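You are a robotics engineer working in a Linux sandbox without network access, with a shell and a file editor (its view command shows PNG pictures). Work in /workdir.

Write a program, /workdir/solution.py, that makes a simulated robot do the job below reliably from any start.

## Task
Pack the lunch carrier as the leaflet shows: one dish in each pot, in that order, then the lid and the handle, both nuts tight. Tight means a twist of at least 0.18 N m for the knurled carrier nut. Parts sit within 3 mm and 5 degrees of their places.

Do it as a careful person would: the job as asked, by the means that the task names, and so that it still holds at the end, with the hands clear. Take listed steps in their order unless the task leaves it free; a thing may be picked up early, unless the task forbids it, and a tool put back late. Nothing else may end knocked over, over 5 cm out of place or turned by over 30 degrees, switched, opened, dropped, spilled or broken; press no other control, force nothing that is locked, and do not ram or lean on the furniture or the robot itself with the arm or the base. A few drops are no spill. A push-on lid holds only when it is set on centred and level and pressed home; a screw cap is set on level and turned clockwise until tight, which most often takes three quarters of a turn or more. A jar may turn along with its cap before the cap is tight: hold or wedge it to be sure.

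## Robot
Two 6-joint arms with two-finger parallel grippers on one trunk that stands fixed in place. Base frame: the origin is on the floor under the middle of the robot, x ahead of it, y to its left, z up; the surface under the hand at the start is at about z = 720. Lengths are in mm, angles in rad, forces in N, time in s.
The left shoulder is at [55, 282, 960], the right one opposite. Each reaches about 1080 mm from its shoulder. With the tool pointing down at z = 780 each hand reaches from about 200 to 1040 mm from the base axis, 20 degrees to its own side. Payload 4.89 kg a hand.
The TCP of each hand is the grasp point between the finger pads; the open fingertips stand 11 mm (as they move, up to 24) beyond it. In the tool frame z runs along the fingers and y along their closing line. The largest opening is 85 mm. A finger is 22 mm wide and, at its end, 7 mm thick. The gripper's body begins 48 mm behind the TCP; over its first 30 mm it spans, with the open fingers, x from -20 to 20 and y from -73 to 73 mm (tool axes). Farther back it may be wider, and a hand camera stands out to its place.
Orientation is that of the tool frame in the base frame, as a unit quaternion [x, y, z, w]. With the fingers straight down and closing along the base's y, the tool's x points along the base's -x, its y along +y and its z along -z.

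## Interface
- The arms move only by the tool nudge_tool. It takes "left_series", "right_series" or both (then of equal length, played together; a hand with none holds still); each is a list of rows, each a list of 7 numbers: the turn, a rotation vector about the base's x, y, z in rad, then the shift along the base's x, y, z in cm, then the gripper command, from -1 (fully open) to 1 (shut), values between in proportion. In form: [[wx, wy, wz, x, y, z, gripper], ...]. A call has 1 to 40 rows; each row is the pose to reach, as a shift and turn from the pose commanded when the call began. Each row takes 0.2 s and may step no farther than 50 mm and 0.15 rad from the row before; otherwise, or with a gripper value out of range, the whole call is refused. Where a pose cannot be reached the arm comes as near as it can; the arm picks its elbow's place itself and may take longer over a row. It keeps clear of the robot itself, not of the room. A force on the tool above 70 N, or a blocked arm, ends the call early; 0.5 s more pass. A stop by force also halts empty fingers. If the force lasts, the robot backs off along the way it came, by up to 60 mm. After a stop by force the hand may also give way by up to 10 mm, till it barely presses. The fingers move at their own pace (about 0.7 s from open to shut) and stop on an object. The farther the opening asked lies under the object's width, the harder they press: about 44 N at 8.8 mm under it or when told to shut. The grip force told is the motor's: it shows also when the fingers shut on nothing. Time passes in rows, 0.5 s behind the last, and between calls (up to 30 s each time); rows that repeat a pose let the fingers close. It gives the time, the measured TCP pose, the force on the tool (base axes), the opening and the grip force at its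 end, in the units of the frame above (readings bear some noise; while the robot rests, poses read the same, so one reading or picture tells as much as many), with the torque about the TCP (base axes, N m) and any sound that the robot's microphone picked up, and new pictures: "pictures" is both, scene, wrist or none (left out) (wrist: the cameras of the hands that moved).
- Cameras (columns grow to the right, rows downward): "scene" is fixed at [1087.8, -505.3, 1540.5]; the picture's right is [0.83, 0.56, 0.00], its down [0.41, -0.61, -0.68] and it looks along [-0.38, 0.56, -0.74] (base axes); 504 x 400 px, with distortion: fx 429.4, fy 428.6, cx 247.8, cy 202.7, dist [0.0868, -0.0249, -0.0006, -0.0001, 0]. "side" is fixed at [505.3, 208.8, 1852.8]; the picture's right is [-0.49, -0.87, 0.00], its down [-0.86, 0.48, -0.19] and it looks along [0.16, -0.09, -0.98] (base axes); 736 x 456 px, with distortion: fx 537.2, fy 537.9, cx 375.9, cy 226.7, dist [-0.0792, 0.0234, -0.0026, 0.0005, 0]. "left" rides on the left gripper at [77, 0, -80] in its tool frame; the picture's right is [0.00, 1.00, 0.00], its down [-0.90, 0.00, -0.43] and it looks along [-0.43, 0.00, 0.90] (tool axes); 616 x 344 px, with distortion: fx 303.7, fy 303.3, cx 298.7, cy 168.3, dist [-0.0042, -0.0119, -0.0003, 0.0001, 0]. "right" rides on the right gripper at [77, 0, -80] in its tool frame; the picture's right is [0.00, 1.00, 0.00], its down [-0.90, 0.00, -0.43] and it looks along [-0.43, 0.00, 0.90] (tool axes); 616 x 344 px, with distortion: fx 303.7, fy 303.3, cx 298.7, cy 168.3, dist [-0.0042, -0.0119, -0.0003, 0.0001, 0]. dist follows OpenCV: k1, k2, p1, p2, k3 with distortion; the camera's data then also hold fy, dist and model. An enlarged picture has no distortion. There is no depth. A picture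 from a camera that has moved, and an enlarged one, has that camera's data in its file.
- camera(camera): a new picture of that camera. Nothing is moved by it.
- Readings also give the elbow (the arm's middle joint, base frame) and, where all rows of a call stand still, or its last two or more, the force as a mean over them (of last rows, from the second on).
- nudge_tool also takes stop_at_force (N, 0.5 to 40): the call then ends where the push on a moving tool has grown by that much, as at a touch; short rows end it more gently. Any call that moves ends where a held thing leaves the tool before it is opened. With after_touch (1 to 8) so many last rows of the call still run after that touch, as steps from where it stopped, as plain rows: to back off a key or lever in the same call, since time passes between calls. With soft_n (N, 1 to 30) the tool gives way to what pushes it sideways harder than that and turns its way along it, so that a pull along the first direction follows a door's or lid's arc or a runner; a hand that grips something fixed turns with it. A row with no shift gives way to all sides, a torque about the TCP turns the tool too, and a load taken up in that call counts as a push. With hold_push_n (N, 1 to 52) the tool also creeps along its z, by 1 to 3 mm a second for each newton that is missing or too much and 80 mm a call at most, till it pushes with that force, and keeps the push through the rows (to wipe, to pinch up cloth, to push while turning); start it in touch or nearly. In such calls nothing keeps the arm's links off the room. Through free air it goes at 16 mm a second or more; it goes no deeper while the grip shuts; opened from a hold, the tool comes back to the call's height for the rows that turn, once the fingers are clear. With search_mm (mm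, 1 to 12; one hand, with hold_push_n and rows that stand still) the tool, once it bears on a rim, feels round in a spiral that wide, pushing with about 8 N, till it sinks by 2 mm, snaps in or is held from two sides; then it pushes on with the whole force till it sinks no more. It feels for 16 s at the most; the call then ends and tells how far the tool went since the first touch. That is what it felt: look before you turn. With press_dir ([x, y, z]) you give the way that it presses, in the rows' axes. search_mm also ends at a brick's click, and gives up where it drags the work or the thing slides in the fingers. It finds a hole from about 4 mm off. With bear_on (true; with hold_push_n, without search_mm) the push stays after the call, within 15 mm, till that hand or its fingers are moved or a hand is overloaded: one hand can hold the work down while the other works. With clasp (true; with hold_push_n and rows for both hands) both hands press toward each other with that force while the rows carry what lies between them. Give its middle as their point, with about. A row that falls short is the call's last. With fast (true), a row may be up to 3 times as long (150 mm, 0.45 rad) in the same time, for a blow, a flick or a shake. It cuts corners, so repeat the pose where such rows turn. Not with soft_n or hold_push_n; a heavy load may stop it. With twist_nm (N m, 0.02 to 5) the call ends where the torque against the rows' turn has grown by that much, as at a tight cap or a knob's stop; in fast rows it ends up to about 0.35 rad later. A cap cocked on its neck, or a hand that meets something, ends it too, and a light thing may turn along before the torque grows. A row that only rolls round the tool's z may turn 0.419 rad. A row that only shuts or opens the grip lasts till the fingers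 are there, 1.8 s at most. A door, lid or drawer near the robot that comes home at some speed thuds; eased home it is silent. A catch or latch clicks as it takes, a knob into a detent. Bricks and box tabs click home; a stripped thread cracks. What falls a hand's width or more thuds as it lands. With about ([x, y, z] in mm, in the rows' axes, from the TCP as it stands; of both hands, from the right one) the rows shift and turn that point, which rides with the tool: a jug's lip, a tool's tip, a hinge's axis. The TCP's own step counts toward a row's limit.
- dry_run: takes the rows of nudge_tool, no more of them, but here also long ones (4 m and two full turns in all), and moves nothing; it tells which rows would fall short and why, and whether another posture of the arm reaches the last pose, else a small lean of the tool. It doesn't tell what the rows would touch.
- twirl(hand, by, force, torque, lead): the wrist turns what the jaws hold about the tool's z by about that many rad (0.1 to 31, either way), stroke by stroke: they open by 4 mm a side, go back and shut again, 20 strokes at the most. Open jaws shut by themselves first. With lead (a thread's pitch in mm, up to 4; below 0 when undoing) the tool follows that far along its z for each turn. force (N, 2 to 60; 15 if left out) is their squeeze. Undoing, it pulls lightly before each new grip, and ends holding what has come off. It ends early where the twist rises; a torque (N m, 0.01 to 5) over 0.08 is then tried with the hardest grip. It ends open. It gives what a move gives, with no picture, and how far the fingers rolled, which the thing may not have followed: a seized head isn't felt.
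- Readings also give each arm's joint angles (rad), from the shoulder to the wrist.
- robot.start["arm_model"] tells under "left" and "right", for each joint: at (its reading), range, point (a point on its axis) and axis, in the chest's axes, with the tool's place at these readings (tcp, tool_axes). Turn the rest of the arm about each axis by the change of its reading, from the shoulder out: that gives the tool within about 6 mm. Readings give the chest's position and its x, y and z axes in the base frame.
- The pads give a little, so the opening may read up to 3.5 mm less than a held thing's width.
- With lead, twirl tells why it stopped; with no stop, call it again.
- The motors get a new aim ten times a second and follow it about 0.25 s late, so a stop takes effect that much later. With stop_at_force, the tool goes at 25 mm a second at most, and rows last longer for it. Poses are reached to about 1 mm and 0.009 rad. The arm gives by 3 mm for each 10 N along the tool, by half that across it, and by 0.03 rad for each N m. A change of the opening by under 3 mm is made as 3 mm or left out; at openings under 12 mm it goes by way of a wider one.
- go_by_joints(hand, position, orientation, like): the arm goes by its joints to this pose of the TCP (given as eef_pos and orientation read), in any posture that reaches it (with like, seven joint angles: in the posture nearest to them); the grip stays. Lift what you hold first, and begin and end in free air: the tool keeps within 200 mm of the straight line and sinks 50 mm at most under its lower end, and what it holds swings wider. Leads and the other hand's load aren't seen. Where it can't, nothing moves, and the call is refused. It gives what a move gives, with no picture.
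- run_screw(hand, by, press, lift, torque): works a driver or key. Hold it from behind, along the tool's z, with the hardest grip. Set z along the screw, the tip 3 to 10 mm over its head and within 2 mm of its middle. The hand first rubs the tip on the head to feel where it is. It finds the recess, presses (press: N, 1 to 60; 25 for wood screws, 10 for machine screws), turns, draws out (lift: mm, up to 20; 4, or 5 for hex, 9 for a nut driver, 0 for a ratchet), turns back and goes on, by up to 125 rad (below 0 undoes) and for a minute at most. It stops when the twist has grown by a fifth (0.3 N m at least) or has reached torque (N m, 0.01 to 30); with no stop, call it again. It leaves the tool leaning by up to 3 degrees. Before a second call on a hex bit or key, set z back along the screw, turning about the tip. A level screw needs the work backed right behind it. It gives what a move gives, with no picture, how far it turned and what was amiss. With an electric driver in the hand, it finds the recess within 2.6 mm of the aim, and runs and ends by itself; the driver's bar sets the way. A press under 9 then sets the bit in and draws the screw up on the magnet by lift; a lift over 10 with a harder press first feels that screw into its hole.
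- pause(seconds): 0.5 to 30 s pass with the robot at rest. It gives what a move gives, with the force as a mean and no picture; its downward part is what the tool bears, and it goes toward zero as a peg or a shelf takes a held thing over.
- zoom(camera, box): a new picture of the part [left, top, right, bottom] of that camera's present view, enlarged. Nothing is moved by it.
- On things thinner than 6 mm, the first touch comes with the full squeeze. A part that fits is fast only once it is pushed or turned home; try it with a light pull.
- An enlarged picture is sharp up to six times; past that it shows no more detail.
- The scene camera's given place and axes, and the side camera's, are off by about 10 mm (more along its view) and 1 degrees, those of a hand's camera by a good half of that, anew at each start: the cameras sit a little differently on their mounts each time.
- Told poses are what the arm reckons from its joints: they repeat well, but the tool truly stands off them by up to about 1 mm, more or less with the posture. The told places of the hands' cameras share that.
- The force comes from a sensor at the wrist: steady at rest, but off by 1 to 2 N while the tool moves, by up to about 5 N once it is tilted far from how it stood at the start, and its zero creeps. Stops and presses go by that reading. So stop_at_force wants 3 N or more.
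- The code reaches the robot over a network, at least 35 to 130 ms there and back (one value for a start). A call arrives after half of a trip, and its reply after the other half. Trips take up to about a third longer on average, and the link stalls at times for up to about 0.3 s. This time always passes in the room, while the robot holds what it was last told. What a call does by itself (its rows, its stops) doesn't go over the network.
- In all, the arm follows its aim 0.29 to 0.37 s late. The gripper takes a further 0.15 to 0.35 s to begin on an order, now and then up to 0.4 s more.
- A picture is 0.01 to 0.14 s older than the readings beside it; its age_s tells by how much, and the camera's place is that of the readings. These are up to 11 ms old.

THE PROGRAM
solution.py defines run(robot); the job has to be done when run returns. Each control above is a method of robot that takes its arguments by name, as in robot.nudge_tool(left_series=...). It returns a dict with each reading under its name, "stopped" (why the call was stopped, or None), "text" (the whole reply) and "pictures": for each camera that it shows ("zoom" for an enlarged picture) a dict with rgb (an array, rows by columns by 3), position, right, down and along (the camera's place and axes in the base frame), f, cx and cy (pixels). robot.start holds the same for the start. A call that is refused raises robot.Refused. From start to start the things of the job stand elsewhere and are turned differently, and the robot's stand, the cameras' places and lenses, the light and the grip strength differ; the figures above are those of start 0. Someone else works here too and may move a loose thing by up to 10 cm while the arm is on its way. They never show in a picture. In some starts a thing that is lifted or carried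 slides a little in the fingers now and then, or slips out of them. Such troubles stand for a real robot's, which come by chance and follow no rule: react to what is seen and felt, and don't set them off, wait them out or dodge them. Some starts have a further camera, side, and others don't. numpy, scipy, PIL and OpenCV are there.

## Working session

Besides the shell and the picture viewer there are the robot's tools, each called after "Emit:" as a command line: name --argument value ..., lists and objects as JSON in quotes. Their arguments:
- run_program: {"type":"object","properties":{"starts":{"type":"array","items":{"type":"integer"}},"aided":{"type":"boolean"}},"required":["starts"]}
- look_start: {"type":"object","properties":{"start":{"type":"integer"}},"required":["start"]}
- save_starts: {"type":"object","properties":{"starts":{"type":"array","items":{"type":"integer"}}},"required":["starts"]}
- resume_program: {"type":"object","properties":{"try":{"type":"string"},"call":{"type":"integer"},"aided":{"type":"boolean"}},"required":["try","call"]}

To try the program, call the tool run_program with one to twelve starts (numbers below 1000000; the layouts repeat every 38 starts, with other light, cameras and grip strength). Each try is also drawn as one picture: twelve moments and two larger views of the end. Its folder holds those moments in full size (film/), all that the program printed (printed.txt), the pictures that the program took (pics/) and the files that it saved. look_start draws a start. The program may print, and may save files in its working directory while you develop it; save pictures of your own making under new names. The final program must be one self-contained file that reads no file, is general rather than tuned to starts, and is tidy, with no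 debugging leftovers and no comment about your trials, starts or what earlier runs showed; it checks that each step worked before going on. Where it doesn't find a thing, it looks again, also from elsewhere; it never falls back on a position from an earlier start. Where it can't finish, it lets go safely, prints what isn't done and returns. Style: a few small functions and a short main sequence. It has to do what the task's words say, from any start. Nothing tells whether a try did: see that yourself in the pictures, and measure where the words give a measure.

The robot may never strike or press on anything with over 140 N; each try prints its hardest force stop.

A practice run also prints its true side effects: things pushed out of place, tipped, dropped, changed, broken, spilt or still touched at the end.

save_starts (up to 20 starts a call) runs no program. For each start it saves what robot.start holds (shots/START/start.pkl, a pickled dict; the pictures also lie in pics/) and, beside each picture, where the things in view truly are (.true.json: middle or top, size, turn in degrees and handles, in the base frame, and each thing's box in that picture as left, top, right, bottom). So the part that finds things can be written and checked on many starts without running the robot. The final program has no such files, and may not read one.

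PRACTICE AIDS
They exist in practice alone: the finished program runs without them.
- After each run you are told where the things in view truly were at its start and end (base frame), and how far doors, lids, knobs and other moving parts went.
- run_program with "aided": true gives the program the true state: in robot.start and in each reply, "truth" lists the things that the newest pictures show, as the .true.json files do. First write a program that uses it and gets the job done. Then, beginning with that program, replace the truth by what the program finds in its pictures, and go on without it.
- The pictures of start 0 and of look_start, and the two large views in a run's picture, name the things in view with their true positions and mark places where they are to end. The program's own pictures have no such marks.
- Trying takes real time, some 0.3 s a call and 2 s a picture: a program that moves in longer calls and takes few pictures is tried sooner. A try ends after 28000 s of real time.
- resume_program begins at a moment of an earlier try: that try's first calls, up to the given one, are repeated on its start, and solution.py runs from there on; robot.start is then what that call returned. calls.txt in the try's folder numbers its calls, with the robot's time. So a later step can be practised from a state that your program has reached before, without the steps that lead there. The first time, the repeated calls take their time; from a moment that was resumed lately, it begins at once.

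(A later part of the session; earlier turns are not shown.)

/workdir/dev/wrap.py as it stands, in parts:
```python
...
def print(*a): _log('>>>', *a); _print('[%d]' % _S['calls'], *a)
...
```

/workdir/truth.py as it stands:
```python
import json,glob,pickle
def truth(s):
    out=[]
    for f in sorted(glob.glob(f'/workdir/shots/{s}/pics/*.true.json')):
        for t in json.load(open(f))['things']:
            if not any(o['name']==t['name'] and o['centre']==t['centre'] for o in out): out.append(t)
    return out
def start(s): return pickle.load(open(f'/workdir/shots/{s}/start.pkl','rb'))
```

```bash
cd /workdir && grep -n "" runs/015_start2/log.txt | sed -n '/PACK corn/,/PACK pot/p' | cut -c1-210 | head -60; grep -h "tighten\|nuts" runs/015_start2/log.txt | cut -c1-200
```

```text
30:[ 137   201 p53] PACK corn cake
31:[ 137   201 p53] PLAN corn cake 1 ('right', array([-0.  , -0.59, -0.54]), array([ 0.07, -0.07,  0.79])) 1.3s
32:[ 142   211 p55]  see pot right match 0.94 [854.   -7.2 737.5] yaw 90.0 tilt 0.0 ERR [-1.  -0.2  1.5] yaw 0.0 tilt 0.0 0.1s
33:[ 142   211 p55]    measure frame 0.91 [853.8  -6.9 732.2] yaw -89.5 tilt 0.0 ERR [-1.2  0.1  2. ] yaw 0.5 tilt 0.0
34:[ 142   211 p55]    measure frame 0.90 [853.8  -6.9 732.2] yaw -89.5 tilt 0.0 ERR [-1.2  0.1  2. ] yaw 0.5 tilt 0.0
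35:[ 146   216 p57]  see corn cake right match 0.83 [ 690.5 -325.2  732.7] yaw -34.5 tilt 28.9 ERR [-0.3  0.3 -0.5] yaw 0.0 tilt 23.9 0.6s
36:[ 150   222 p58]    take corn cake 0.55 [ 690.5 -325.2  732.8] yaw -33.9 tilt 28.8 ERR [-0.3  0.3 -0.4] yaw 0.0 tilt 23.8
37:[ 152   226 p58]    stop right stopped in row 11 (right hand): the force on the tool change [675.0, -326.0, 758.7] [-0.3, -0.1, 1.6] 72.3 []
38:[ 152   226 p58] >>> Trying again: the fingers met something beside the corn cake.
39:[ 159   236 p60]  see pot right match 0.95 [854.1  -7.2 736.9] yaw 90.1 tilt 0.0 ERR [-0.9 -0.2  0.9] yaw 0.1 tilt 0.0 0.1s
40:[ 159   236 p60]    measure frame 0.92 [853.9  -6.8 731.7] yaw -89.6 tilt 0.0 ERR [-1.1  0.2  1.4] yaw 0.4 tilt 0.0
41:[ 159   236 p60]    measure frame 0.93 [853.9  -6.8 731.7] yaw -89.6 tilt 0.0 ERR [-1.1  0.2  1.4] yaw 0.4 tilt 0.0
42:[ 163   240 p62]  see corn cake right match 0.83 [ 690.3 -325.1  733.5] yaw -40.4 tilt 28.7 ERR [-0.5  0.4  0.3] yaw 0.0 tilt 23.7 0.6s
43:[ 163   240 p62] PLAN corn cake 1 ('right', array([ 0.13, -0.57,  0.8 ]), array([ 0.07, -0.07,  0.79])) 1.4s
44:[ 167   247 p64]  see pot right match 0.96 [854.   -7.1 737.3] yaw 90.0 tilt 0.0 ERR [-1.  -0.1  1.3] yaw 0.0 tilt 0.0 0.1s
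45:[ 167   247 p64]    measure frame 0.94 [853.8  -6.8 732.1] yaw -89.6 tilt 0.0 ERR [-1.2  0.2  1.8] yaw 0.4 tilt 0.0
46:[ 167   247 p64]    measure frame 0.93 [853.8  -6.8 732.1] yaw -89.6 tilt 0.0 ERR [-1.2  0.2  1.8] yaw 0.4 tilt 0.0
47:[ 171   252 p66]  see corn cake right match 0.85 [ 686.2 -325.7  732.5] yaw -132.8 tilt 0.0 ERR [0.2 0.3 0.5] yaw 0.0 tilt -5.0 0.6s
48:[ 171   252 p66] >>> Trying again: the corn cake has shifted.
49:[ 175   257 p68]  see pot right match 0.93 [854.1  -7.1 737.5] yaw 90.0 tilt 0.0 ERR [-0.9 -0.1  1.5] yaw 0.0 tilt 0.0 0.1s
50:[ 175   257 p68]    measure frame 0.89 [853.9  -6.7 732.1] yaw -89.5 tilt 0.0 ERR [-1.1  0.3  1.9] yaw 0.5 tilt 0.0
51:[ 175   257 p68]    measure frame 0.90 [853.9  -6.7 732.1] yaw -89.5 tilt 0.0 ERR [-1.1  0.3  1.8] yaw 0.5 tilt 0.0
52:[ 179   262 p70]  see corn cake right match 0.79 [ 690.4 -325.2  733.1] yaw -48.4 tilt 28.1 ERR [-0.3  0.3 -0.1] yaw 0.0 tilt 23.1 0.6s
53:[ 179   262 p70] PLAN corn cake 1 ('right', array([ 0.13, -0.56,  0.8 ]), array([ 0.07, -0.07,  0.79])) 1.3s
54:[ 183   270 p72]  see pot right match 0.96 [854.   -7.2 737.1] yaw 90.0 tilt 0.0 ERR [-1.  -0.2  1.1] yaw 0.0 tilt 0.0 0.1s
55:[ 183   270 p72]    measure frame 0.92 [853.8  -6.8 731.9] yaw -89.6 tilt 0.0 ERR [-1.2  0.2  1.7] yaw 0.4 tilt 0.0
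56:[ 183   270 p72]    measure frame 0.92 [853.8  -6.9 731.9] yaw -89.6 tilt 0.0 ERR [-1.2  0.1  1.6] yaw 0.4 tilt 0.0
57:[ 187   276 p74]  see corn cake right match 0.81 [ 690.5 -325.3  732.6] yaw 41.6 tilt 28.2 ERR [-0.2  0.3 -0.6] yaw 0.0 tilt 23.2 0.5s
58:[ 191   282 p75]    take corn cake 0.49 [ 690.5 -325.3  732.8] yaw 48.2 tilt 28.8 ERR [-0.3  0.3 -0.4] yaw 0.0 tilt 23.8
59:[ 191   282 p75] >>> Trying again: the corn cake has shifted.
60:[ 198   291 p77]  see pot right match 0.96 [854.1  -6.9 737.2] yaw 90.0 tilt 0.0 ERR [-0.9  0.1  1.2] yaw -0.0 tilt 0.0 0.1s
61:[ 198   291 p77]    measure frame 0.92 [853.9  -6.6 732. ] yaw -89.6 tilt 0.0 ERR [-1.1  0.4  1.7] yaw 0.4 tilt 0.0
62:[ 198   291 p77]    measure frame 0.92 [853.9  -6.6 731.9] yaw -89.6 tilt 0.0 ERR [-1.1  0.4  1.7] yaw 0.4 tilt 0.0
63:[ 202   296 p79]  see corn cake right match 0.82 [ 690.8 -325.3  732.8] yaw 56.3 tilt 29.2 ERR [-0.   0.2 -0.5] yaw 0.0 tilt 24.2 0.6s
64:[ 202   296 p79] PLAN corn cake 1 ('right', array([ 0.05, -0.41, -0.  ]), array([ 0.07, -0.07, -2.35])) 1.2s
65:[ 206   303 p81]  see pot right match 0.95 [854.   -7.  737.3] yaw 90.0 tilt 0.0 ERR [-1.   0.   1.3] yaw 0.0 tilt 0.0 0.1s
66:[ 206   303 p81]    measure frame 0.92 [853.8  -6.6 732. ] yaw -89.6 tilt 0.0 ERR [-1.2  0.4  1.8] yaw 0.4 tilt 0.0
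67:[ 206   303 p81]    measure frame 0.92 [853.8  -6.6 732. ] yaw -89.6 tilt 0.0 ERR [-1.2  0.4  1.8] yaw 0.4 tilt 0.0
68:[ 210   308 p83]  see corn cake right match 0.91 [ 686.  -325.7  733.1] yaw -1.9 tilt 0.0 ERR [0.  0.3 1.1] yaw 0.0 tilt -5.0 0.1s
69:[ 210   308 p83] >>> Trying again: the corn cake has shifted.
70:[ 214   312 p85]  see pot right match 0.95 [854.4  -7.1 736.8] yaw 90.0 tilt 0.0 ERR [-0.6 -0.1  0.8] yaw 0.0 tilt 0.0 0.1s
71:[ 214   312 p85]    measure frame 0.92 [854.2  -6.8 731.6] yaw -89.7 tilt 0.0 ERR [-0.8  0.2  1.3] yaw 0.3 tilt 0.0
72:[ 214   312 p85]    measure frame 0.93 [854.2  -6.8 731.6] yaw -89.7 tilt 0.0 ERR [-0.8  0.2  1.3] yaw 0.3 tilt 0.0
73:[ 218   317 p87]  see corn cake right match 0.79 [ 690.6 -325.3  732.9] yaw -91.2 tilt 28.5 ERR [-0.2  0.3 -0.3] yaw 0.0 tilt 23.5 0.5s
74:[ 218   317 p87] PLAN corn cake 1 ('right', array([-0.01, -0.58, -0.54]), array([ 0.09, -0.05,  1.05])) 1.2s
75:[ 222   324 p89]  see pot right match 0.96 [854.   -6.9 737.2] yaw 90.0 tilt 0.0 ERR [-1.   0.1  1.2] yaw 0.0 tilt 0.0 0.1s
76:[ 222   324 p89]    measure frame 0.93 [853.8  -6.7 731.9] yaw -89.6 tilt 0.0 ERR [-1.2  0.3  1.7] yaw 0.4 tilt 0.0
77:[ 222   324 p89]    measure frame 0.94 [853.8  -6.7 731.9] yaw -89.6 tilt 0.0 ERR [-1.2  0.3  1.7] yaw 0.4 tilt 0.0
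78:[ 226   329 p91]  see corn cake right match 0.82 [ 686.1 -325.6  732.8] yaw -93.2 tilt 0.0 ERR [0.1 0.4 0.8] yaw 0.0 tilt -5.0 0.6s
79:[ 226   329 p91] >>> Trying again: the corn cake has shifted.
80:[ 230   334 p93]  see pot right match 0.94 [854.1  -7.2 737.1] yaw 90.0 tilt 0.0 ERR [-0.9 -0.2  1.1] yaw -0.0 tilt 0.0 0.1s
81:[ 230   334 p93]    measure frame 0.94 [853.9  -6.9 731.8] yaw -89.5 tilt 0.0 ERR [-1.1  0.1  1.6] yaw 0.5 tilt 0.0
82:[ 230   334 p93]    measure frame 0.93 [853.9  -6.9 731.8] yaw -89.5 tilt 0.0 ERR [-1.1  0.1  1.6] yaw 0.5 tilt 0.0
83:[ 234   339 p95]  see corn cake right match 0.88 [ 685.9 -325.8  733.1] yaw -31.2 tilt 0.0 ERR [-0.1  0.2  1.1] yaw 0.0 tilt -5.0 0.0s
84:[ 234   339 p95] PLAN corn cake 1 ('right', array([-0.  , -0.  ,  0.52]), array([ 0.  , -0.  , -0.78])) 1.7s
85:[ 238   346 p97]  see pot right match 0.96 [854.  -7. 737.] yaw 90.0 tilt 0.0 ERR [-1.  0.  1.] yaw 0.0 tilt 0.0 0.1s
86:[ 238   346 p97]    measure frame 0.93 [853.8  -6.6 731.8] yaw -89.6 tilt 0.0 ERR [-1.2  0.4  1.5] yaw 0.4 tilt 0.0
87:[ 238   346 p97]    measure frame 0.93 [853.8  -6.6 731.8] yaw -89.6 tilt 0.0 ERR [-1.2  0.4  1.5] yaw 0.4 tilt 0.0
88:[ 242   350 p99]  see corn cake right match 0.80 [ 686.2 -325.7  732.8] yaw 26.2 tilt 0.0 ERR [0.2 0.3 0.8] yaw 0.0 tilt -5.0 0.6s
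89:[ 246   356 p100]    take corn cake 0.74 [ 686.1 -325.7  733.1] yaw 35.4 tilt 0.0 ERR [0.1 0.3 1.1] yaw 0.0 tilt -5.0
[1374  2174 p303] tighten right strokes 38 0.04 0.07 0.07 0.09 0.09 0.07 0.08 0.09 0.08 0.08 0.08 0.07 0.08 0.09 0.07 0.10 0.13 0.07 0.07 0.09 0.07 0.08 0.06 0.04 0.07 False
[1404  2224 p303] tighten left strokes 39 0.12 0.13 0.07 0.10 0.11 0.12 0.14 0.16 0.14 0.09 0.11 0.10 0.10 0.12 0.12 0.11 0.09 0.11 0.12 0.12 0.09 0.11 0.13 0.12 0.13 False
[1434  2275 p303] tighten right strokes 39.0 0.06 0.11 0.09 0.09 0.12 0.04 0.09 0.12 0.10 0.10 0.11 0.14 0.09 0.10 0.12 0.12 0.08 0.07 0.08 0.13 0.09 0.11 0.10 0.02 0.04 False
[1464  2327 p303] tighten left strokes 40.0 0.09 0.15 0.17 0.07 0.09 0.03 0.17 0.09 0.08 0.15 0.19 0.11 0.14 0.16 0.11 0.15 0.10 0.16 0.15 0.16 0.15 0.14 0.15 0.14 0.40 False
[1494  2378 p303] tighten right strokes 40.0 0.05 0.08 0.11 0.09 0.12 0.13 0.10 0.12 0.11 0.12 0.12 0.04 0.10 0.09 0.14 0.14 0.12 0.14 0.12 0.15 0.18 0.11 0.14 0.09 0.10 False
[1503  2395 p303] tighten left strokes 41.0 0.29 0.26 0.26 0.25 True
[1528  2437 p303] tighten right strokes 41.0 0.16 0.17 0.16 0.16 0.33 0.20 0.24 0.24 0.28 0.16 0.08 0.05 -0.03 -0.03 0.00 0.18 0.33 0.35 0.35 0.30 True
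[1538  2449 p307] nuts [array([ 68.64,  -0.46, 151.19]), array([-67.63,  -0.66, 150.91])]
[1538  2449 p307] >>> The carrier is packed, and both nuts are tight.
```

```bash
cd /workdir && sed -n '/PACK corn/,$p' runs/015_start19/log.txt | cut -c1-190 | head -24; echo; sed -n '/PACK nut/,$p' runs/015_start17/log.txt | cut -c1-230 | sed -n '1,12p;44,70p'; echo; sed -n '/PACK nut/,$p' runs/015_start35/log.txt | cut -c1-190 | head -8
```

```text
[ 137   213 p53] PACK corn cake
[ 137   213 p53] PLAN corn cake 1 None 1.0s
[ 137   213 p53] PLAN corn cake 1 ('left', array([-0.32, -0.32, -0.79]), array([ 0.  , -0.45,  0.  ])) 0.9s
[ 141   220 p55]  see corn cake left match 0.94 [ 734.4 -319.8  729.5] yaw -46.4 tilt 0.0 ERR [ 0.4  0.2 -1.5] yaw 0.0 tilt -4.0 0.0s
[ 145   226 p56]    take corn cake 0.68 [ 734.3 -319.8  729.5] yaw -48.1 tilt 0.0 ERR [ 0.3  0.2 -1.5] yaw 0.0 tilt -4.0
[ 148   232 p56]    stop left stopped in row 2 (left hand): the held thing left the tool;  [729.7, -315.0, 755.0] [0.4, -1.4, 1.3] 50.1 []
[ 154   247 p56]    release corn cake [920.3  159.99 727.96] gf 0.5
[ 162   258 p58]  see pot left match 0.97 [903.  -16.5 735. ] yaw 91.1 tilt 0.0 ERR [-0.   0.5 -1. ] yaw 0.1 tilt 0.0 0.1s
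[ 162   258 p58]    measure frame 0.95 [902.3 -16.3 729.7] yaw -88.7 tilt 0.0 ERR [-0.7 -0.3 -0.5] yaw 0.3 tilt 0.0
[ 162   258 p58]    measure frame 0.95 [902.3 -16.3 729.7] yaw -88.7 tilt 0.0 ERR [-0.7 -0.3 -0.6] yaw 0.3 tilt 0.0
[ 166   262 p60]  see corn cake left match 0.08 [906.8 170.  755.1] yaw -44.3 tilt 14.2 ERR [172.3 487.1  24.8] yaw 0.0 tilt 14.2 0.6s
[ 170   267 p62]  see corn cake left match 0.07 [916.4 175.7 725.2] yaw -89.7 tilt 12.0 ERR [181.4 494.1  -5. ] yaw 0.0 tilt 12.0 0.6s
[ 185   287 p69]  see corn cake right match 0.71 [ 732.6 -319.1  727.2] yaw -2.0 tilt 8.9 ERR [ 0.5  1.2 -2.9] yaw 0.0 tilt 8.9 0.6s
[ 185   287 p69] >>> Trying again: the corn cake was not where it had been.
[ 189   292 p71]  see pot right match 0.97 [902.2 -15.9 735.6] yaw 91.1 tilt 0.0 ERR [-0.8  1.1 -0.4] yaw 0.1 tilt 0.0 0.1s
[ 189   292 p71]    measure frame 0.96 [901.7 -15.5 730.3] yaw -88.8 tilt 0.0 ERR [-1.3  0.5  0. ] yaw 0.2 tilt 0.0
[ 189   292 p71]    measure frame 0.96 [901.7 -15.5 730.3] yaw -88.8 tilt 0.0 ERR [-1.3  0.5  0. ] yaw 0.2 tilt 0.0
[ 193   297 p73]  see corn cake right match 0.73 [ 732.5 -318.9  727.4] yaw 132.6 tilt 8.6 ERR [ 0.3  1.4 -2.7] yaw 0.0 tilt 8.6 0.6s
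[ 193   297 p73] PLAN corn cake 1 None 1.0s
[ 193   297 p73] PLAN corn cake 1 ('left', array([-0.44, -0.24, -0.75]), array([ 0.  , -0.45,  0.  ])) 0.9s
[ 198   309 p75]  see corn cake left match 0.75 [ 734.5 -320.1  725.8] yaw -45.7 tilt 8.0 ERR [ 1.8  0.3 -4.3] yaw 0.0 tilt 8.0 0.6s
[ 202   315 p76]    take corn cake 0.63 [ 734.  -319.8  726.3] yaw -46.5 tilt 0.0 ERR [ 1.  -0.8 -3.7] yaw 0.0 tilt 0.0
[ 206   323 p76]    stop left stopped in row 4 (left hand): the held thing left the tool;  [729.6, -315.4, 791.8] [0.8, -0.7, 0.5] 49.2 []
[ 212   336 p76]    release corn cake [920.93 159.32 727.5 ] gf 0.0

[ 477   708 p144] PACK nut
[ 477   708 p144] PLAN nut 1 ('right', array([-0.  , -0.45,  0.  ]), array([-0.02, -0.45, -0.05])) 0.5s
[ 482   717 p146]  see handle right match 0.82 [838.4  29.9 878.8] yaw -2.8 tilt 0.0 ERR [ 1.4 -0.1 -0.6] yaw 0.2 tilt 0.0 2.3s
[ 482   717 p146]    measure frame 0.82 [839.7  29.6 729.6] yaw -2.8 tilt 0.0 ERR [ 0.7 -0.4 -0.6] yaw 0.2 tilt 0.0
[ 482   717 p146]    measure frame 0.80 [839.6  29.5 729.8] yaw -2.8 tilt 0.0 ERR [ 0.6 -0.5 -0.4] yaw 0.2 tilt 0.0
[ 486   724 p148]  see nut right match 0.94 [ 950.3 -173.9  729.2] yaw -5.0 tilt 0.0 ERR [ 1.3 -0.9 -0.8] yaw 0.0 tilt 0.0 0.0s
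[ 490   729 p149]    take nut 0.92 [ 950.2 -173.9  729.3] yaw -0.5 tilt 0.0 ERR [ 1.2 -0.9 -0.7] yaw 0.0 tilt 0.0
[ 498   742 p150]    load ['nut 0.95', 'frame 0.00'] w 26.9 d [ 3.16  0.06 -1.37] [ 0.02 -0.35  2.03] frame d [0. 0.] |  [ 3.3 -0.4 -2.6] yaw 0.0 tilt 0.3 |  [ 0.7 -0.4 -0.6] yaw 0.2 tilt 0.0
[ 498   742 p150] >>> Trying again: the frame has shifted.
[ 503   753 p150]    release nut [ 949.73 -174.35  727.79] gf 19.2
[ 512   769 p152]  see handle left match 0.89 [838.   30.4 878.3] yaw -2.6 tilt 0.0 ERR [ 1.   0.4 -1.1] yaw 0.4 tilt 0.0 0.0s
[ 512   769 p152]    measure frame 0.84 [839.4  30.3 728.8] yaw -2.8 tilt 0.0 ERR [ 0.4  0.3 -1.5] yaw 0.2 tilt 0.0
[ 599   914 p176]    measure frame 0.84 [840.1  29.4 729. ] yaw -2.9 tilt 0.0 ERR [ 1.1 -0.6 -1.3] yaw 0.1 tilt 0.0
[ 603   921 p178]  see nut right match 0.96 [ 941.8 -179.6  728.8] yaw 2.3 tilt 0.0 ERR [ 0.8 -0.6 -1.2] yaw 0.0 tilt 0.0 0.0s
[ 607   927 p179]    take nut 0.90 [ 941.5 -179.5  729.2] yaw 5.2 tilt 0.0 ERR [ 0.5 -0.5 -0.8] yaw 0.0 tilt 0.0
[ 615   940 p180]    load ['nut 0.95', 'frame 0.00'] w 26.9 d [ 2.35 -0.48 -1.4 ] [ 0.24 -0.1  -0.49] frame d [0. 0.] |  [ 3.3 -0.5 -2. ] yaw 0.0 tilt 0.2 |  [ 1.1 -0.6 -1.3] yaw 0.1 tilt 0.0
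[ 615   940 p180] >>> Trying again: the frame has shifted.
[ 620   951 p180]    release nut [ 942.02 -179.46  727.95] gf 18.2
[ 629   966 p182]  see handle left match 0.90 [837.7  30.1 878.7] yaw -2.6 tilt 0.0 ERR [ 0.7  0.1 -0.7] yaw 0.4 tilt 0.0 0.0s
[ 629   966 p182]    measure frame 0.88 [839.3  30.3 729.2] yaw -2.7 tilt 0.0 ERR [ 0.3  0.3 -1. ] yaw 0.3 tilt 0.0
[ 629   966 p182]    measure frame 0.89 [839.2  30.3 729.2] yaw -2.7 tilt 0.0 ERR [ 0.2  0.3 -1.1] yaw 0.3 tilt 0.0
[ 634   976 p184]  see nut right match 0.94 [ 939.9 -180.2  729. ] yaw 1.6 tilt 0.0 ERR [ 0.9 -0.2 -1. ] yaw 0.0 tilt 0.0 0.0s
[ 634   976 p184] PLAN nut 1 ('right', array([-0.08, -0.44, -0.17]), array([-0.02, -0.45, -0.05])) 0.6s
[ 638   980 p186]  see handle right match 0.85 [838.5  29.8 878.3] yaw -2.8 tilt 0.0 ERR [ 1.5 -0.2 -1.1] yaw 0.2 tilt 0.0 2.3s
[ 638   980 p186]    measure frame 0.81 [839.8  29.6 729.2] yaw -2.8 tilt 0.0 ERR [ 0.8 -0.4 -1. ] yaw 0.2 tilt 0.0
[ 638   980 p186]    measure frame 0.82 [839.7  29.5 729.3] yaw -2.8 tilt 0.0 ERR [ 0.7 -0.5 -0.9] yaw 0.2 tilt 0.0
[ 642   987 p188]  see nut right match 0.86 [ 940.1 -180.4  728.3] yaw -9.3 tilt 0.0 ERR [ 1.1 -0.4 -1.7] yaw 0.0 tilt 0.0 0.0s
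[ 646   992 p189]    take nut 0.72 [ 940.  -180.3  728.8] yaw -7.2 tilt 0.0 ERR [ 1.  -0.3 -1.2] yaw 0.0 tilt 0.0
[ 654  1006 p190]    load ['nut 0.94', 'frame 0.00'] w 26.9 d [ 0.94 -0.05 -0.42] [ 0.48  0.29 -1.27] frame d [0. 0.] |  [ 2.4  0.1 -2. ] yaw 0.0 tilt -0.4 |  [ 0.7 -0.5 -0.9] yaw 0.2 tilt 0.0
[ 654  1006 p190] >>> Trying again: the frame has shifted.
[ 659  1016 p190]    stop right stopped in row 8 (right hand): the force on the tool changed [930.5, -178.9, 759.8] [0.9, -0.3, 1.7] 26.9 []
[ 659  1016 p190]    release nut [ 940.07 -179.97  728.45] gf 19.4
[ 668  1032 p192]  see handle left match 0.93 [838.   30.1 879. ] yaw -2.6 tilt 0.0 ERR [ 1.   0.1 -0.4] yaw 0.4 tilt 0.0 0.0s
[ 668  1032 p192]    measure frame 0.85 [839.6  30.2 729.7] yaw -2.7 tilt 0.0 ERR [ 0.6  0.2 -0.6] yaw 0.3 tilt 0.0
[ 668  1032 p192]    measure frame 0.86 [839.5  30.2 729.6] yaw -2.7 tilt 0.0 ERR [ 0.5  0.2 -0.6] yaw 0.3 tilt 0.0
[ 673  1042 p194]  see nut right match 0.90 [ 938.9 -179.9  728.8] yaw 2.2 tilt 0.0 ERR [ 0.9  0.1 -1.2] yaw 0.0 tilt 0.0 0.0s
[ 673  1042 p194] PLAN nut 1 ('right', array([-0.18, -0.24, -0.65]), array([-0.01, -0.3 , -0.05])) 0.6s
[ 677  1046 p196]  see handle right match 0.89 [838.4  30.  878.8] yaw -2.8 tilt 0.0 ERR [ 1.4 -0.  -0.6] yaw 0.2 tilt 0.0 0.0s
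[ 677  1046 p196]    measure frame 0.85 [839.8  29.8 729.6] yaw -2.8 tilt 0.0 ERR [ 0.8 -0.2 -0.6] yaw 0.2 tilt 0.0

[ 481   706 p144] PACK nut
[ 481   706 p144] PLAN nut 1 None 0.1s
[ 481   706 p144] PLAN nut 3 None 0.1s
[ 481   706 p144] >>> Trying again: no way to grasp the nut.
[ 485   712 p146]  see handle left match 0.80 [840.3  43.9 879.2] yaw 91.2 tilt 0.0 ERR [ 0.3  0.9 -0.1] yaw 0.2 tilt 0.0 2.8s
[ 485   712 p146]    measure frame 0.90 [840.4  45.  730.4] yaw -88.8 tilt 0.0 ERR [ 0.4 -0.   0.2] yaw 0.2 tilt 0.0
[ 485   712 p146]    measure frame 0.91 [840.4  45.  730.4] yaw -88.8 tilt 0.0 ERR [ 0.4 -0.   0.1] yaw 0.2 tilt 0.0
[ 490   724 p148]  see nut right match 0.83 [ 943.9 -141.4  732.7] yaw 99.9 tilt 90.4 ERR [ 0.9  0.1 -0.4] yaw 0.0 tilt 0.4 1.2s
```

```bash
cd /workdir && sed -n '90,$p' runs/015_start2/log.txt | grep -v "measure frame\|see pot\|see handle\|see lid\|tighten" | cut -c1-215 | awk 'NR<=22 || /nut/ || /stop/ || /flan/' | head -90
```

```text
[ 249   362 p100] >>> Trying again: the fingers missed the corn cake.
[ 252   368 p100]    stop right stopped in row 8 (right hand): the force on the tool changed [685.8, -325.2, 758.4] [-0.1, 0.4, 0.9] 48.3 []
[ 252   368 p100]    release corn cake [ 686.37 -325.4   732.88] gf 3.4
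[ 264   383 p104]  see corn cake right match 0.77 [ 685.7 -324.5  732.1] yaw -86.5 tilt 0.0 ERR [-0.3  0.5  0.1] yaw 0.0 tilt -5.0 0.6s
[ 264   383 p104] PLAN corn cake 1 ('right', array([-0.  , -0.  ,  0.88]), array([ 0.  , -0.  ,  0.53])) 1.4s
[ 272   395 p108]  see corn cake right match 0.85 [ 685.4 -324.4  733. ] yaw 52.3 tilt 0.0 ERR [-0.6  0.6  1. ] yaw 0.0 tilt -5.0 0.0s
[ 276   400 p109]    take corn cake 0.77 [ 685.4 -324.4  732.9] yaw 49.9 tilt 0.0 ERR [-0.6  0.6  0.9] yaw 0.0 tilt -5.0
[ 279   406 p109] >>> Trying again: the fingers missed the corn cake.
[ 282   412 p109]    stop right stopped in row 8 (right hand): the force on the tool changed [685.5, -324.2, 758.2] [0.5, 0.3, 1.2] 48.0 []
[ 282   412 p109]    release corn cake [ 685.41 -324.18  733.06] gf 3.5
[ 294   429 p113]  see corn cake right match 0.80 [ 684.5 -323.8  732.6] yaw -126.0 tilt 0.0 ERR [-0.5  0.2  0.6] yaw 0.0 tilt -5.0 0.6s
[ 294   429 p113] PLAN corn cake 1 ('right', array([-0.06, -0.08, -0.7 ]), array([ 0.07, -0.07,  0.79])) 1.7s
[ 302   441 p117]  see corn cake right match 0.85 [ 684.5 -323.6  732.7] yaw -2.8 tilt 0.0 ERR [-0.5  0.4  0.7] yaw 0.0 tilt -5.0 0.5s
[ 306   447 p118]    take corn cake 0.78 [ 684.4 -323.7  732.9] yaw -41.4 tilt 0.0 ERR [-0.6  0.3  0.9] yaw 0.0 tilt -5.0
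[ 314   461 p119]    load ['corn cake 0.69', 'frame 0.91'] w 50.4 d [-0.81  2.28 -0.32] [ 0. -0. -0.] frame d [-0.13 -0.28] |  [-2.8  0.5  0.4] yaw 0.0 tilt -5.7 |  [-0.9  0.1  1.1] yaw 0.5 tilt 0.0
[ 318   468 p119]    release corn cake [ 0.03  0.3  12.55] gf 2.3
[ 330   483 p123]  see corn cake right match 0.85 [855.9  -6.4 742. ] yaw 30.1 tilt 0.0 ERR [-1.1  0.6  0. ] yaw 0.0 tilt 0.0 0.0s
[ 330   483 p123] PACK pot
[ 330   483 p123] PLAN pot 1 ('left', array([ 0.  ,  0.  , -1.57]), array([-0.  , -0.  , -1.56])) 0.6s
[ 343   504 p128]    take pot 0.65 [732.3 169.  730. ] yaw 90.0 tilt 0.0 ERR [-0.7  1.  -0. ] yaw 0.0 tilt 0.0
[ 351   517 p129]    load ['pot 0.90', 'frame 0.88'] w 4.8 d [-1.06  0.16  0.53] [0.14 0.43 0.19] frame d [-0.03 -0.34] |  [ 0.1 -0.1  0.7] yaw 0.4 tilt 0.5 |  [-0.5  0.5 -0.3] yaw 0.1 tilt 0.0
[ 356   528 p129]    stop left stopped in row 6 (left hand): the force on the tool changed  [802.5, -6.4, 813.6] [0.2, 0.4, 1.6] 4.8 []
[ 431   642 p149]    stop left stopped in row 6 (left hand): the force on the tool changed  [803.3, -7.2, 849.1] [0.2, 0.0, 1.6] 4.8 []
[ 505   755 p169]    stop left stopped in row 6 (left hand): the force on the tool changed  [802.3, -5.0, 882.0] [0.2, 0.4, 2.0] 4.8 []
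[ 517   770 p173] PACK flan
[ 517   770 p173] PLAN flan 1 ('right', array([-0.01, -0.24,  0.  ]), array([ 0. , -0.1,  0. ])) 0.6s
[ 526   784 p177]  see flan right match 0.82 [ 695.  -406.   733.2] yaw -127.5 tilt 8.4 ERR [-0.5  0.1  0.1] yaw 0.0 tilt 1.4 0.9s
[ 530   790 p178]    take flan 0.47 [ 693.8 -405.9  733.7] yaw -0.4 tilt 0.0 ERR [-0.2  0.1  0.7] yaw 0.0 tilt -7.0
[ 530   790 p178] >>> Trying again: the flan has shifted.
[ 541   804 p182]  see flan right match 0.92 [ 694.8 -405.9  733.7] yaw -2.1 tilt 7.7 ERR [-0.6  0.1  0.6] yaw 0.0 tilt 0.7 0.0s
[ 541   804 p182] PLAN flan 1 ('right', array([-0.  , -0.34,  0.  ]), array([-0.05, -0.19, -0.25])) 0.6s
[ 549   816 p186]  see flan right match 0.84 [ 695.1 -406.   733.5] yaw -85.1 tilt 8.5 ERR [-0.4  0.1  0.4] yaw 0.0 tilt 1.5 0.9s
[ 553   821 p187]    take flan 0.77 [ 694.8 -405.9  733.1] yaw 0.4 tilt 7.5 ERR [-0.5  0.1 -0. ] yaw 0.0 tilt 0.5
[ 561   835 p188]    load ['flan 0.66', 'frame 0.94'] w 49.6 d [ 3.6  -0.05 -3.36] [-0. -0.  0.] frame d [-0.02 -0.16] |  [ 2.8 -1.  -2.2] yaw 0.0 tilt 0.2 |  [-1.1  0.1  1.5] yaw 0.5 tilt 0.0
[ 565   842 p188]    release flan [  0.24  -0.14 113.93] gf 1.2
[ 577   854 p192]  see flan right match 0.74 [850.7  -6.2 844.4] yaw -30.3 tilt 0.0 ERR [-0.3  0.8  0.4] yaw 0.0 tilt 0.0 0.8s
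[ 650   954 p212] PACK nut
[ 650   954 p212] PLAN nut 1 ('right', array([-0. , -0.1,  0. ]), array([ 0.1 , -0.02,  1.32])) 0.8s
[ 658   966 p216]  see nut right match 0.89 [ 903.2 -240.8  731.1] yaw 5.8 tilt 0.0 ERR [-0.8  0.2  1.1] yaw 0.0 tilt 0.0 0.0s
[ 662   971 p217]    take nut 0.84 [ 903.2 -240.7  730.8] yaw 6.9 tilt 0.0 ERR [-0.8  0.3  0.8] yaw 0.0 tilt 0.0
[ 670   984 p218]    load ['nut 0.84', 'frame 0.93'] w 26.9 d [ 3.54  0.86 -2.25] [ 1.22 -1.15 -6.16] frame d [-0.8   0.65] |  [-0.7  2.3 -1. ] yaw 0.0 tilt 1.7 |  [-1.7  0.7  0.9] yaw 0.6 tilt 0.0
[ 673   989 p218]    stop right stopped in row 9 (right hand): the force on the tool changed [854.1, -79.4, 934.6] [0.7, 0.5, 1.3] 26.9 []
[ 676   991 p219]    load ['nut 0.93', 'frame 0.94'] w 26.9 d [-0.16  0.01  0.19] [ 0.44 -0.45  4.49] frame d [-0.02 -0.16] |  [-1.   2.4 -1.6] yaw 0.0 tilt -1.3 |  [-1.7  0.6  0.9] yaw 0.6 tilt 0.0
[ 679   996 p219]    stop right stopped in row 9 (right hand): the force on the tool changed [853.8, -78.4, 933.7] [0.2, 1.0, 1.5] 26.9 []
[ 682   998 p220]    load ['nut 0.91', 'frame 0.93'] w 26.9 d [-0.17 -0.08  0.21] [-0.52  0.41  0.49] frame d [0.17 0.36] |  [-1.2  1.7 -1.5] yaw 0.0 tilt -1.3 |  [-1.5  0.9  0.9] yaw 0.6 tilt 0.0
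[ 685  1003 p220]    stop right stopped in row 8 (right hand): the force on the tool changed [854.4, -78.3, 933.7] [-0.1, 0.8, 1.1] 26.9 []
[ 688  1005 p221]    load ['nut 0.88', 'frame 0.91'] w 26.9 d [ 0.34  0.   -0.28] [-0.01 -0.25 -0.07] frame d [ 0.17 -0.07] |  [-0.1  2.3 -1.8] yaw 0.0 tilt -1.8 |  [-1.4  0.9  0.9] yaw 0.6 tilt 0.0
[ 691  1010 p221]    stop right stopped in row 9 (right hand): the force on the tool changed [853.6, -78.2, 932.8] [0.9, 0.1, 0.5] 26.9 []
[ 694  1012 p222]    load ['nut 0.92', 'frame 0.89'] w 26.9 d [-0.69  0.2   0.53] [0.12 0.47 0.25] frame d [-0.3   0.02] |  [-0.9  1.8 -0.5] yaw 0.0 tilt -1.6 |  [-1.7  0.9  0.9] yaw 0.6 tilt 0.0
[ 697  1017 p222]    stop right stopped in row 9 (right hand): the force on the tool changed [853.9, -79.0, 933.3] [0.8, 1.4, 1.1] 26.9 []
[ 700  1019 p223]    load ['nut 0.91', 'frame 0.90'] w 26.9 d [-0.07  0.24 -0.19] [ 0.61 -0.23 -2.45] frame d [-0.16 -0.33] |  [-1.1  1.5 -0.4] yaw 0.0 tilt -0.2 |  [-1.8  0.5  0.9] yaw 0.6 tilt 0.0
[ 705  1027 p223]    release nut [ 67.47  -0.09 157.68] gf 20.5
[ 717  1043 p227]  see nut right match 0.83 [854.4 -75.2 890.2] yaw 109.0 tilt 0.0 ERR [-0.6 -0.2  0.2] yaw 0.0 tilt 0.0 1.3s
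[ 717  1043 p227] PACK nut
[ 717  1043 p227] PLAN nut 1 ('left', array([-0.08, -0.29, -0.26]), array([-0.26, -0.15, -1.03])) 0.3s
[ 726  1059 p231]  see nut left match 0.74 [973.8 134.1 719.7] yaw -12.7 tilt 0.0 ERR [-1.2  1.1 -0.3] yaw 0.0 tilt 0.0 1.3s
[ 730  1066 p232]    take nut 0.72 [974.2 134.1 719.3] yaw -13.8 tilt 0.0 ERR [-0.8  1.1 -0.7] yaw 0.0 tilt 0.0
[ 738  1078 p233]    load ['nut 0.77', 'frame 0.86'] w 26.9 d [ 3.19 -0.54 -0.87] [ 0.32 -1.58 -9.58] frame d [0.38 0.74] |  [ 0.5 -1.4 -1.7] yaw 0.0 tilt 0.6 |  [-0.2  1.   0.6] yaw 0.1 tilt 0.0
[ 741  1083 p233]    stop left stopped in row 9 (left hand): the force on the tool changed  [849.9, 68.6, 933.5] [-0.7, -1.1, 2.3] 26.9 []
[ 744  1085 p234]    load ['nut 0.73', 'frame 0.89'] w 26.9 d [-0.05  0.56 -0.4 ] [ 0.38 -0.46 -6.07] frame d [-0.01  0.1 ] |  [ 1.8 -0.3 -2.4] yaw 0.0 tilt -1.6 |  [-0.3  1.1  0.6] yaw 0.1 tilt 0.0
[ 747  1090 p234]    stop left stopped in row 9 (left hand): the force on the tool changed  [849.4, 67.9, 933.6] [-0.1, -1.3, 2.1] 26.9 []
[ 750  1092 p235]    load ['nut 0.69', 'frame 0.88'] w 26.9 d [-0.2   0.04  0.31] [  0.8   -0.32 -11.  ] frame d [-0.08 -0.06] |  [ 1.6 -0.3 -1.9] yaw 0.0 tilt -0.7 |  [-0.3  1.   0.6] yaw 0.1 tilt 0.0
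[ 753  1097 p235]    stop left stopped in row 8 (left hand): the force on the tool changed  [850.0, 66.0, 933.6] [-0.4, -1.3, 2.4] 26.9 []
[ 756  1099 p236]    load ['nut 0.75', 'frame 0.82'] w 26.9 d [ 0.26 -0.42  0.22] [ -1.94  -1.25 -10.55] frame d [-0.21 -0.32] |  [ 1.7 -0.1 -1.1] yaw 0.0 tilt -0.5 |  [-0.5  0.7  0.6] yaw 0.1 tilt 0.0
[ 759  1104 p236]    stop left stopped in row 8 (left hand): the force on the tool changed  [846.5, 63.9, 933.7] [-0.2, -1.2, 2.1] 26.9 []
[ 762  1106 p237]    load ['nut 0.86', 'frame 0.85'] w 26.9 d [ 0.71  1.07 -1.6 ] [-0.17  2.45 -7.39] frame d [-0.03  0.06] |  [ 3.1 -0.5 -2.6] yaw 0.0 tilt -0.5 |  [-0.6  0.7  0.6] yaw 0.1 tilt 0.0
[ 765  1111 p237]    stop left stopped in row 8 (left hand): the force on the tool changed  [845.3, 63.1, 933.2] [0.3, -0.4, 2.1] 26.9 []
[ 768  1114 p238]    load ['nut 0.88', 'frame 0.85'] w 26.9 d [ 0.26 -0.16 -0.43] [-0.14 -0.11 -2.58] frame d [-0.16 -0.31] |  [ 4.   0.2 -3.1] yaw 0.0 tilt -0.8 |  [-0.7  0.4  0.6] yaw 0.1 tilt 0.0
[ 772  1119 p238]    stop left stopped in row 2 (left hand): the force on the tool changed  [844.3, 65.0, 933.2] [0.1, -0.5, 2.2] 26.9 []
[ 773  1121 p238] >>> Trying again: the nut does not go home.
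[ 778  1131 p238]    release nut [973.45 133.36 717.09] gf 20.2
[ 792  1159 p242]  see nut left match 0.78 [969.6 131.8 719. ] yaw -168.7 tilt 0.0 ERR [-1.4  0.8 -1. ] yaw 0.0 tilt 0.0 1.3s
[ 792  1159 p242] PLAN nut 1 ('left', array([-0.15, -0.26, -0.51]), array([-0.3 , -0.01, -1.53])) 0.4s
[ 800  1170 p246]  see nut left match 0.77 [969.8 132.  719. ] yaw -46.8 tilt 0.0 ERR [-1.2  1.  -1. ] yaw 0.0 tilt 0.0 1.4s
[ 804  1177 p247]    take nut 0.75 [969.8 131.9 719.2] yaw -28.8 tilt 0.0 ERR [-1.2  0.9 -0.8] yaw 0.0 tilt 0.0
[ 806  1182 p247]    stop left stopped in row 12 (left hand): the force on the tool changed [964.4, 135.5, 753.9] [-0.5, -0.6, 2.2] 41.6 []
[ 806  1182 p247] >>> Trying again: the fingers met something beside the nut.
[ 819  1205 p251]  see nut left match 0.75 [969.4 131.7 719.9] yaw -46.0 tilt 0.0 ERR [-1.6  0.7 -0.1] yaw 0.0 tilt 0.0 1.4s
[ 819  1205 p251] PLAN nut 1 ('left', array([-0.11, -0.44, -0.24]), array([-0.38, -0.24, -1.  ])) 0.4s
[ 827  1216 p255]  see nut left match 0.79 [969.6 131.9 719.3] yaw -6.5 tilt 0.0 ERR [-1.4  0.9 -0.7] yaw 0.0 tilt 0.0 1.4s
[ 831  1223 p256]    take nut 0.76 [969.8 131.9 719. ] yaw -12.4 tilt 0.0 ERR [-1.2  0.9 -1. ] yaw 0.0 tilt 0.0
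[ 839  1236 p257]    load ['nut 0.78', 'frame 0.92'] w 26.9 d [ 2.62  0.36 -0.31] [ 0.87 -1.35 -2.99] frame d [0.36 0.42] |  [ 1.5 -0.3 -0.8] yaw 0.0 tilt 1.7 |  [-1.   1.   0.1] yaw -0.6 tilt 0.0
[ 842  1241 p257]    stop left stopped in row 8 (left hand): the force on the tool changed  [845.8, 69.7, 933.1] [-1.3, -1.0, 2.4] 26.9 []
[ 845  1243 p258]    load ['nut 0.76', 'frame 0.88'] w 26.9 d [-0.51 -0.55  0.22] [-0.86 -0.69  1.66] frame d [ 0.   -0.37] |  [ 1.1 -0.1 -1.2] yaw 0.0 tilt -0.6 |  [-1.   0.7  0.1] yaw -0.6 tilt 0.0
[ 848  1248 p258]    stop left stopped in row 9 (left hand): the force on the tool changed  [846.8, 68.2, 931.6] [-1.5, -1.4, 0.8] 26.9 []
[ 851  1250 p259]    load ['nut 0.78', 'frame 0.87'] w 26.9 d [0.81 0.49 0.24] [ 1.33 -3.86 -7.17] frame d [0.09 0.36] |  [ 1.1  0.3 -0.7] yaw 0.0 tilt 1.2 |  [-0.9  1.   0.1] yaw -0.6 tilt 0.0
[ 856  1258 p259]    stop left stopped in row 6 (left hand): the force on the tool changed  [847.3, 66.7, 920.9] [-1.4, -1.6, 1.5] 26.4 []
[ 856  1258 p259]    release nut [-67.65   0.68 158.64] gf 19.9
[ 868  1274 p263]  see nut left match 0.85 [850.8  60.7 889.3] yaw -47.1 tilt 0.0 ERR [-0.2  0.7 -0.7] yaw 0.0 tilt 0.0 0.0s
[ 868  1274 p263] PLAN nut 1 ('left', array([-0.17, -0.1 , -1.06]), array([-0.2 ,  0.  , -1.59])) 0.6s
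```

```bash
cd /workdir && python - <<'EOF'
from truth import truth
import collections
for key in ('corn','patty','tub','flan','nut'):
    rows=[(s,t) for s in range(38) for t in truth(s) if key in t['name']]
    print(key, collections.Counter(tuple(t['size']) for s,t in rows if t['tilt']==0).most_common(6))
    print('   tilted', [(s,t['tilt'],t['centre'][2]) for s,t in rows if t['tilt']>0])
print(truth(2)[2])
EOF
ls runs/003_start0 runs/004_start0 runs/005_start0 runs/007_start0 runs/008_start0 | head -40; grep -il "gf\|force" runs/00[3-8]_start0/printed.txt
```

```text
corn [((56.0, 56.0, 20.0), 27)]
   tilted [(2, 6, 742.0), (6, 5, 742.0), (7, 3, 741.0), (8, 8, 743.0), (16, 22, 738.0), (17, 21, 738.0), (19, 4, 741.0), (27, 10, 744.0), (29, 6, 742.0), (33, 23, 739.0), (36, 21, 738.0)]
patty [((54.0, 54.0, 22.0), 33)]
   tilted [(6, 25, 739.0), (10, 7, 744.0), (29, 21, 738.0), (30, 22, 738.0), (34, 20, 738.0)]
tub [((49.0, 49.0, 22.0), 24)]
   tilted [(0, 9, 744.0), (12, 24, 738.0), (16, 24, 738.0), (18, 10, 744.0), (20, 12, 745.0), (22, 7, 743.0), (23, 9, 744.0), (24, 8, 744.0), (25, 21, 737.0), (31, 72, 741.0), (32, 9, 744.0), (33, 22, 737.0), (34, 21, 737.0), (37, 9, 744.0)]
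flan [((54.0, 54.0, 20.0), 27)]
   tilted [(0, 6, 742.0), (2, 7, 743.0), (3, 6, 742.0), (5, 19, 736.0), (14, 6, 742.0), (16, 20, 737.0), (17, 7, 742.0), (21, 30, 739.0), (28, 29, 739.0), (35, 23, 737.0), (36, 6, 742.0)]
nut [((27.0, 27.0, 16.0), 69)]
   tilted [(1, 16, 730.0), (15, 55, 732.0), (18, 61, 732.0), (22, 16, 730.0), (24, 14, 729.0), (32, 41, 730.0), (35, 90, 733.0)]
{'name': 'thick corn cake', 'centre': [686.0, -326.0, 742.0], 'size': [56.0, 56.0, 20.0], 'yaw': 7.0, 'tilt': 6, 'foot_top_z': [729.0, 755.0]}
runs/003_start0:
calls.txt
film
film.png
pics
printed.txt
solution.py

runs/004_start0:
calls.txt
film
film.png
pics
printed.txt
solution.py

runs/005_start0:
calls.txt
film
film.png
pics
printed.txt
solution.py

runs/007_start0:
calls.txt
film
film.png
pics
printed.txt
solution.py

runs/008_start0:
calls.txt
film
film.png
pics
printed.txt
solution.py
runs/003_start0/printed.txt
runs/005_start0/printed.txt
runs/007_start0/printed.txt
runs/008_start0/printed.txt
```

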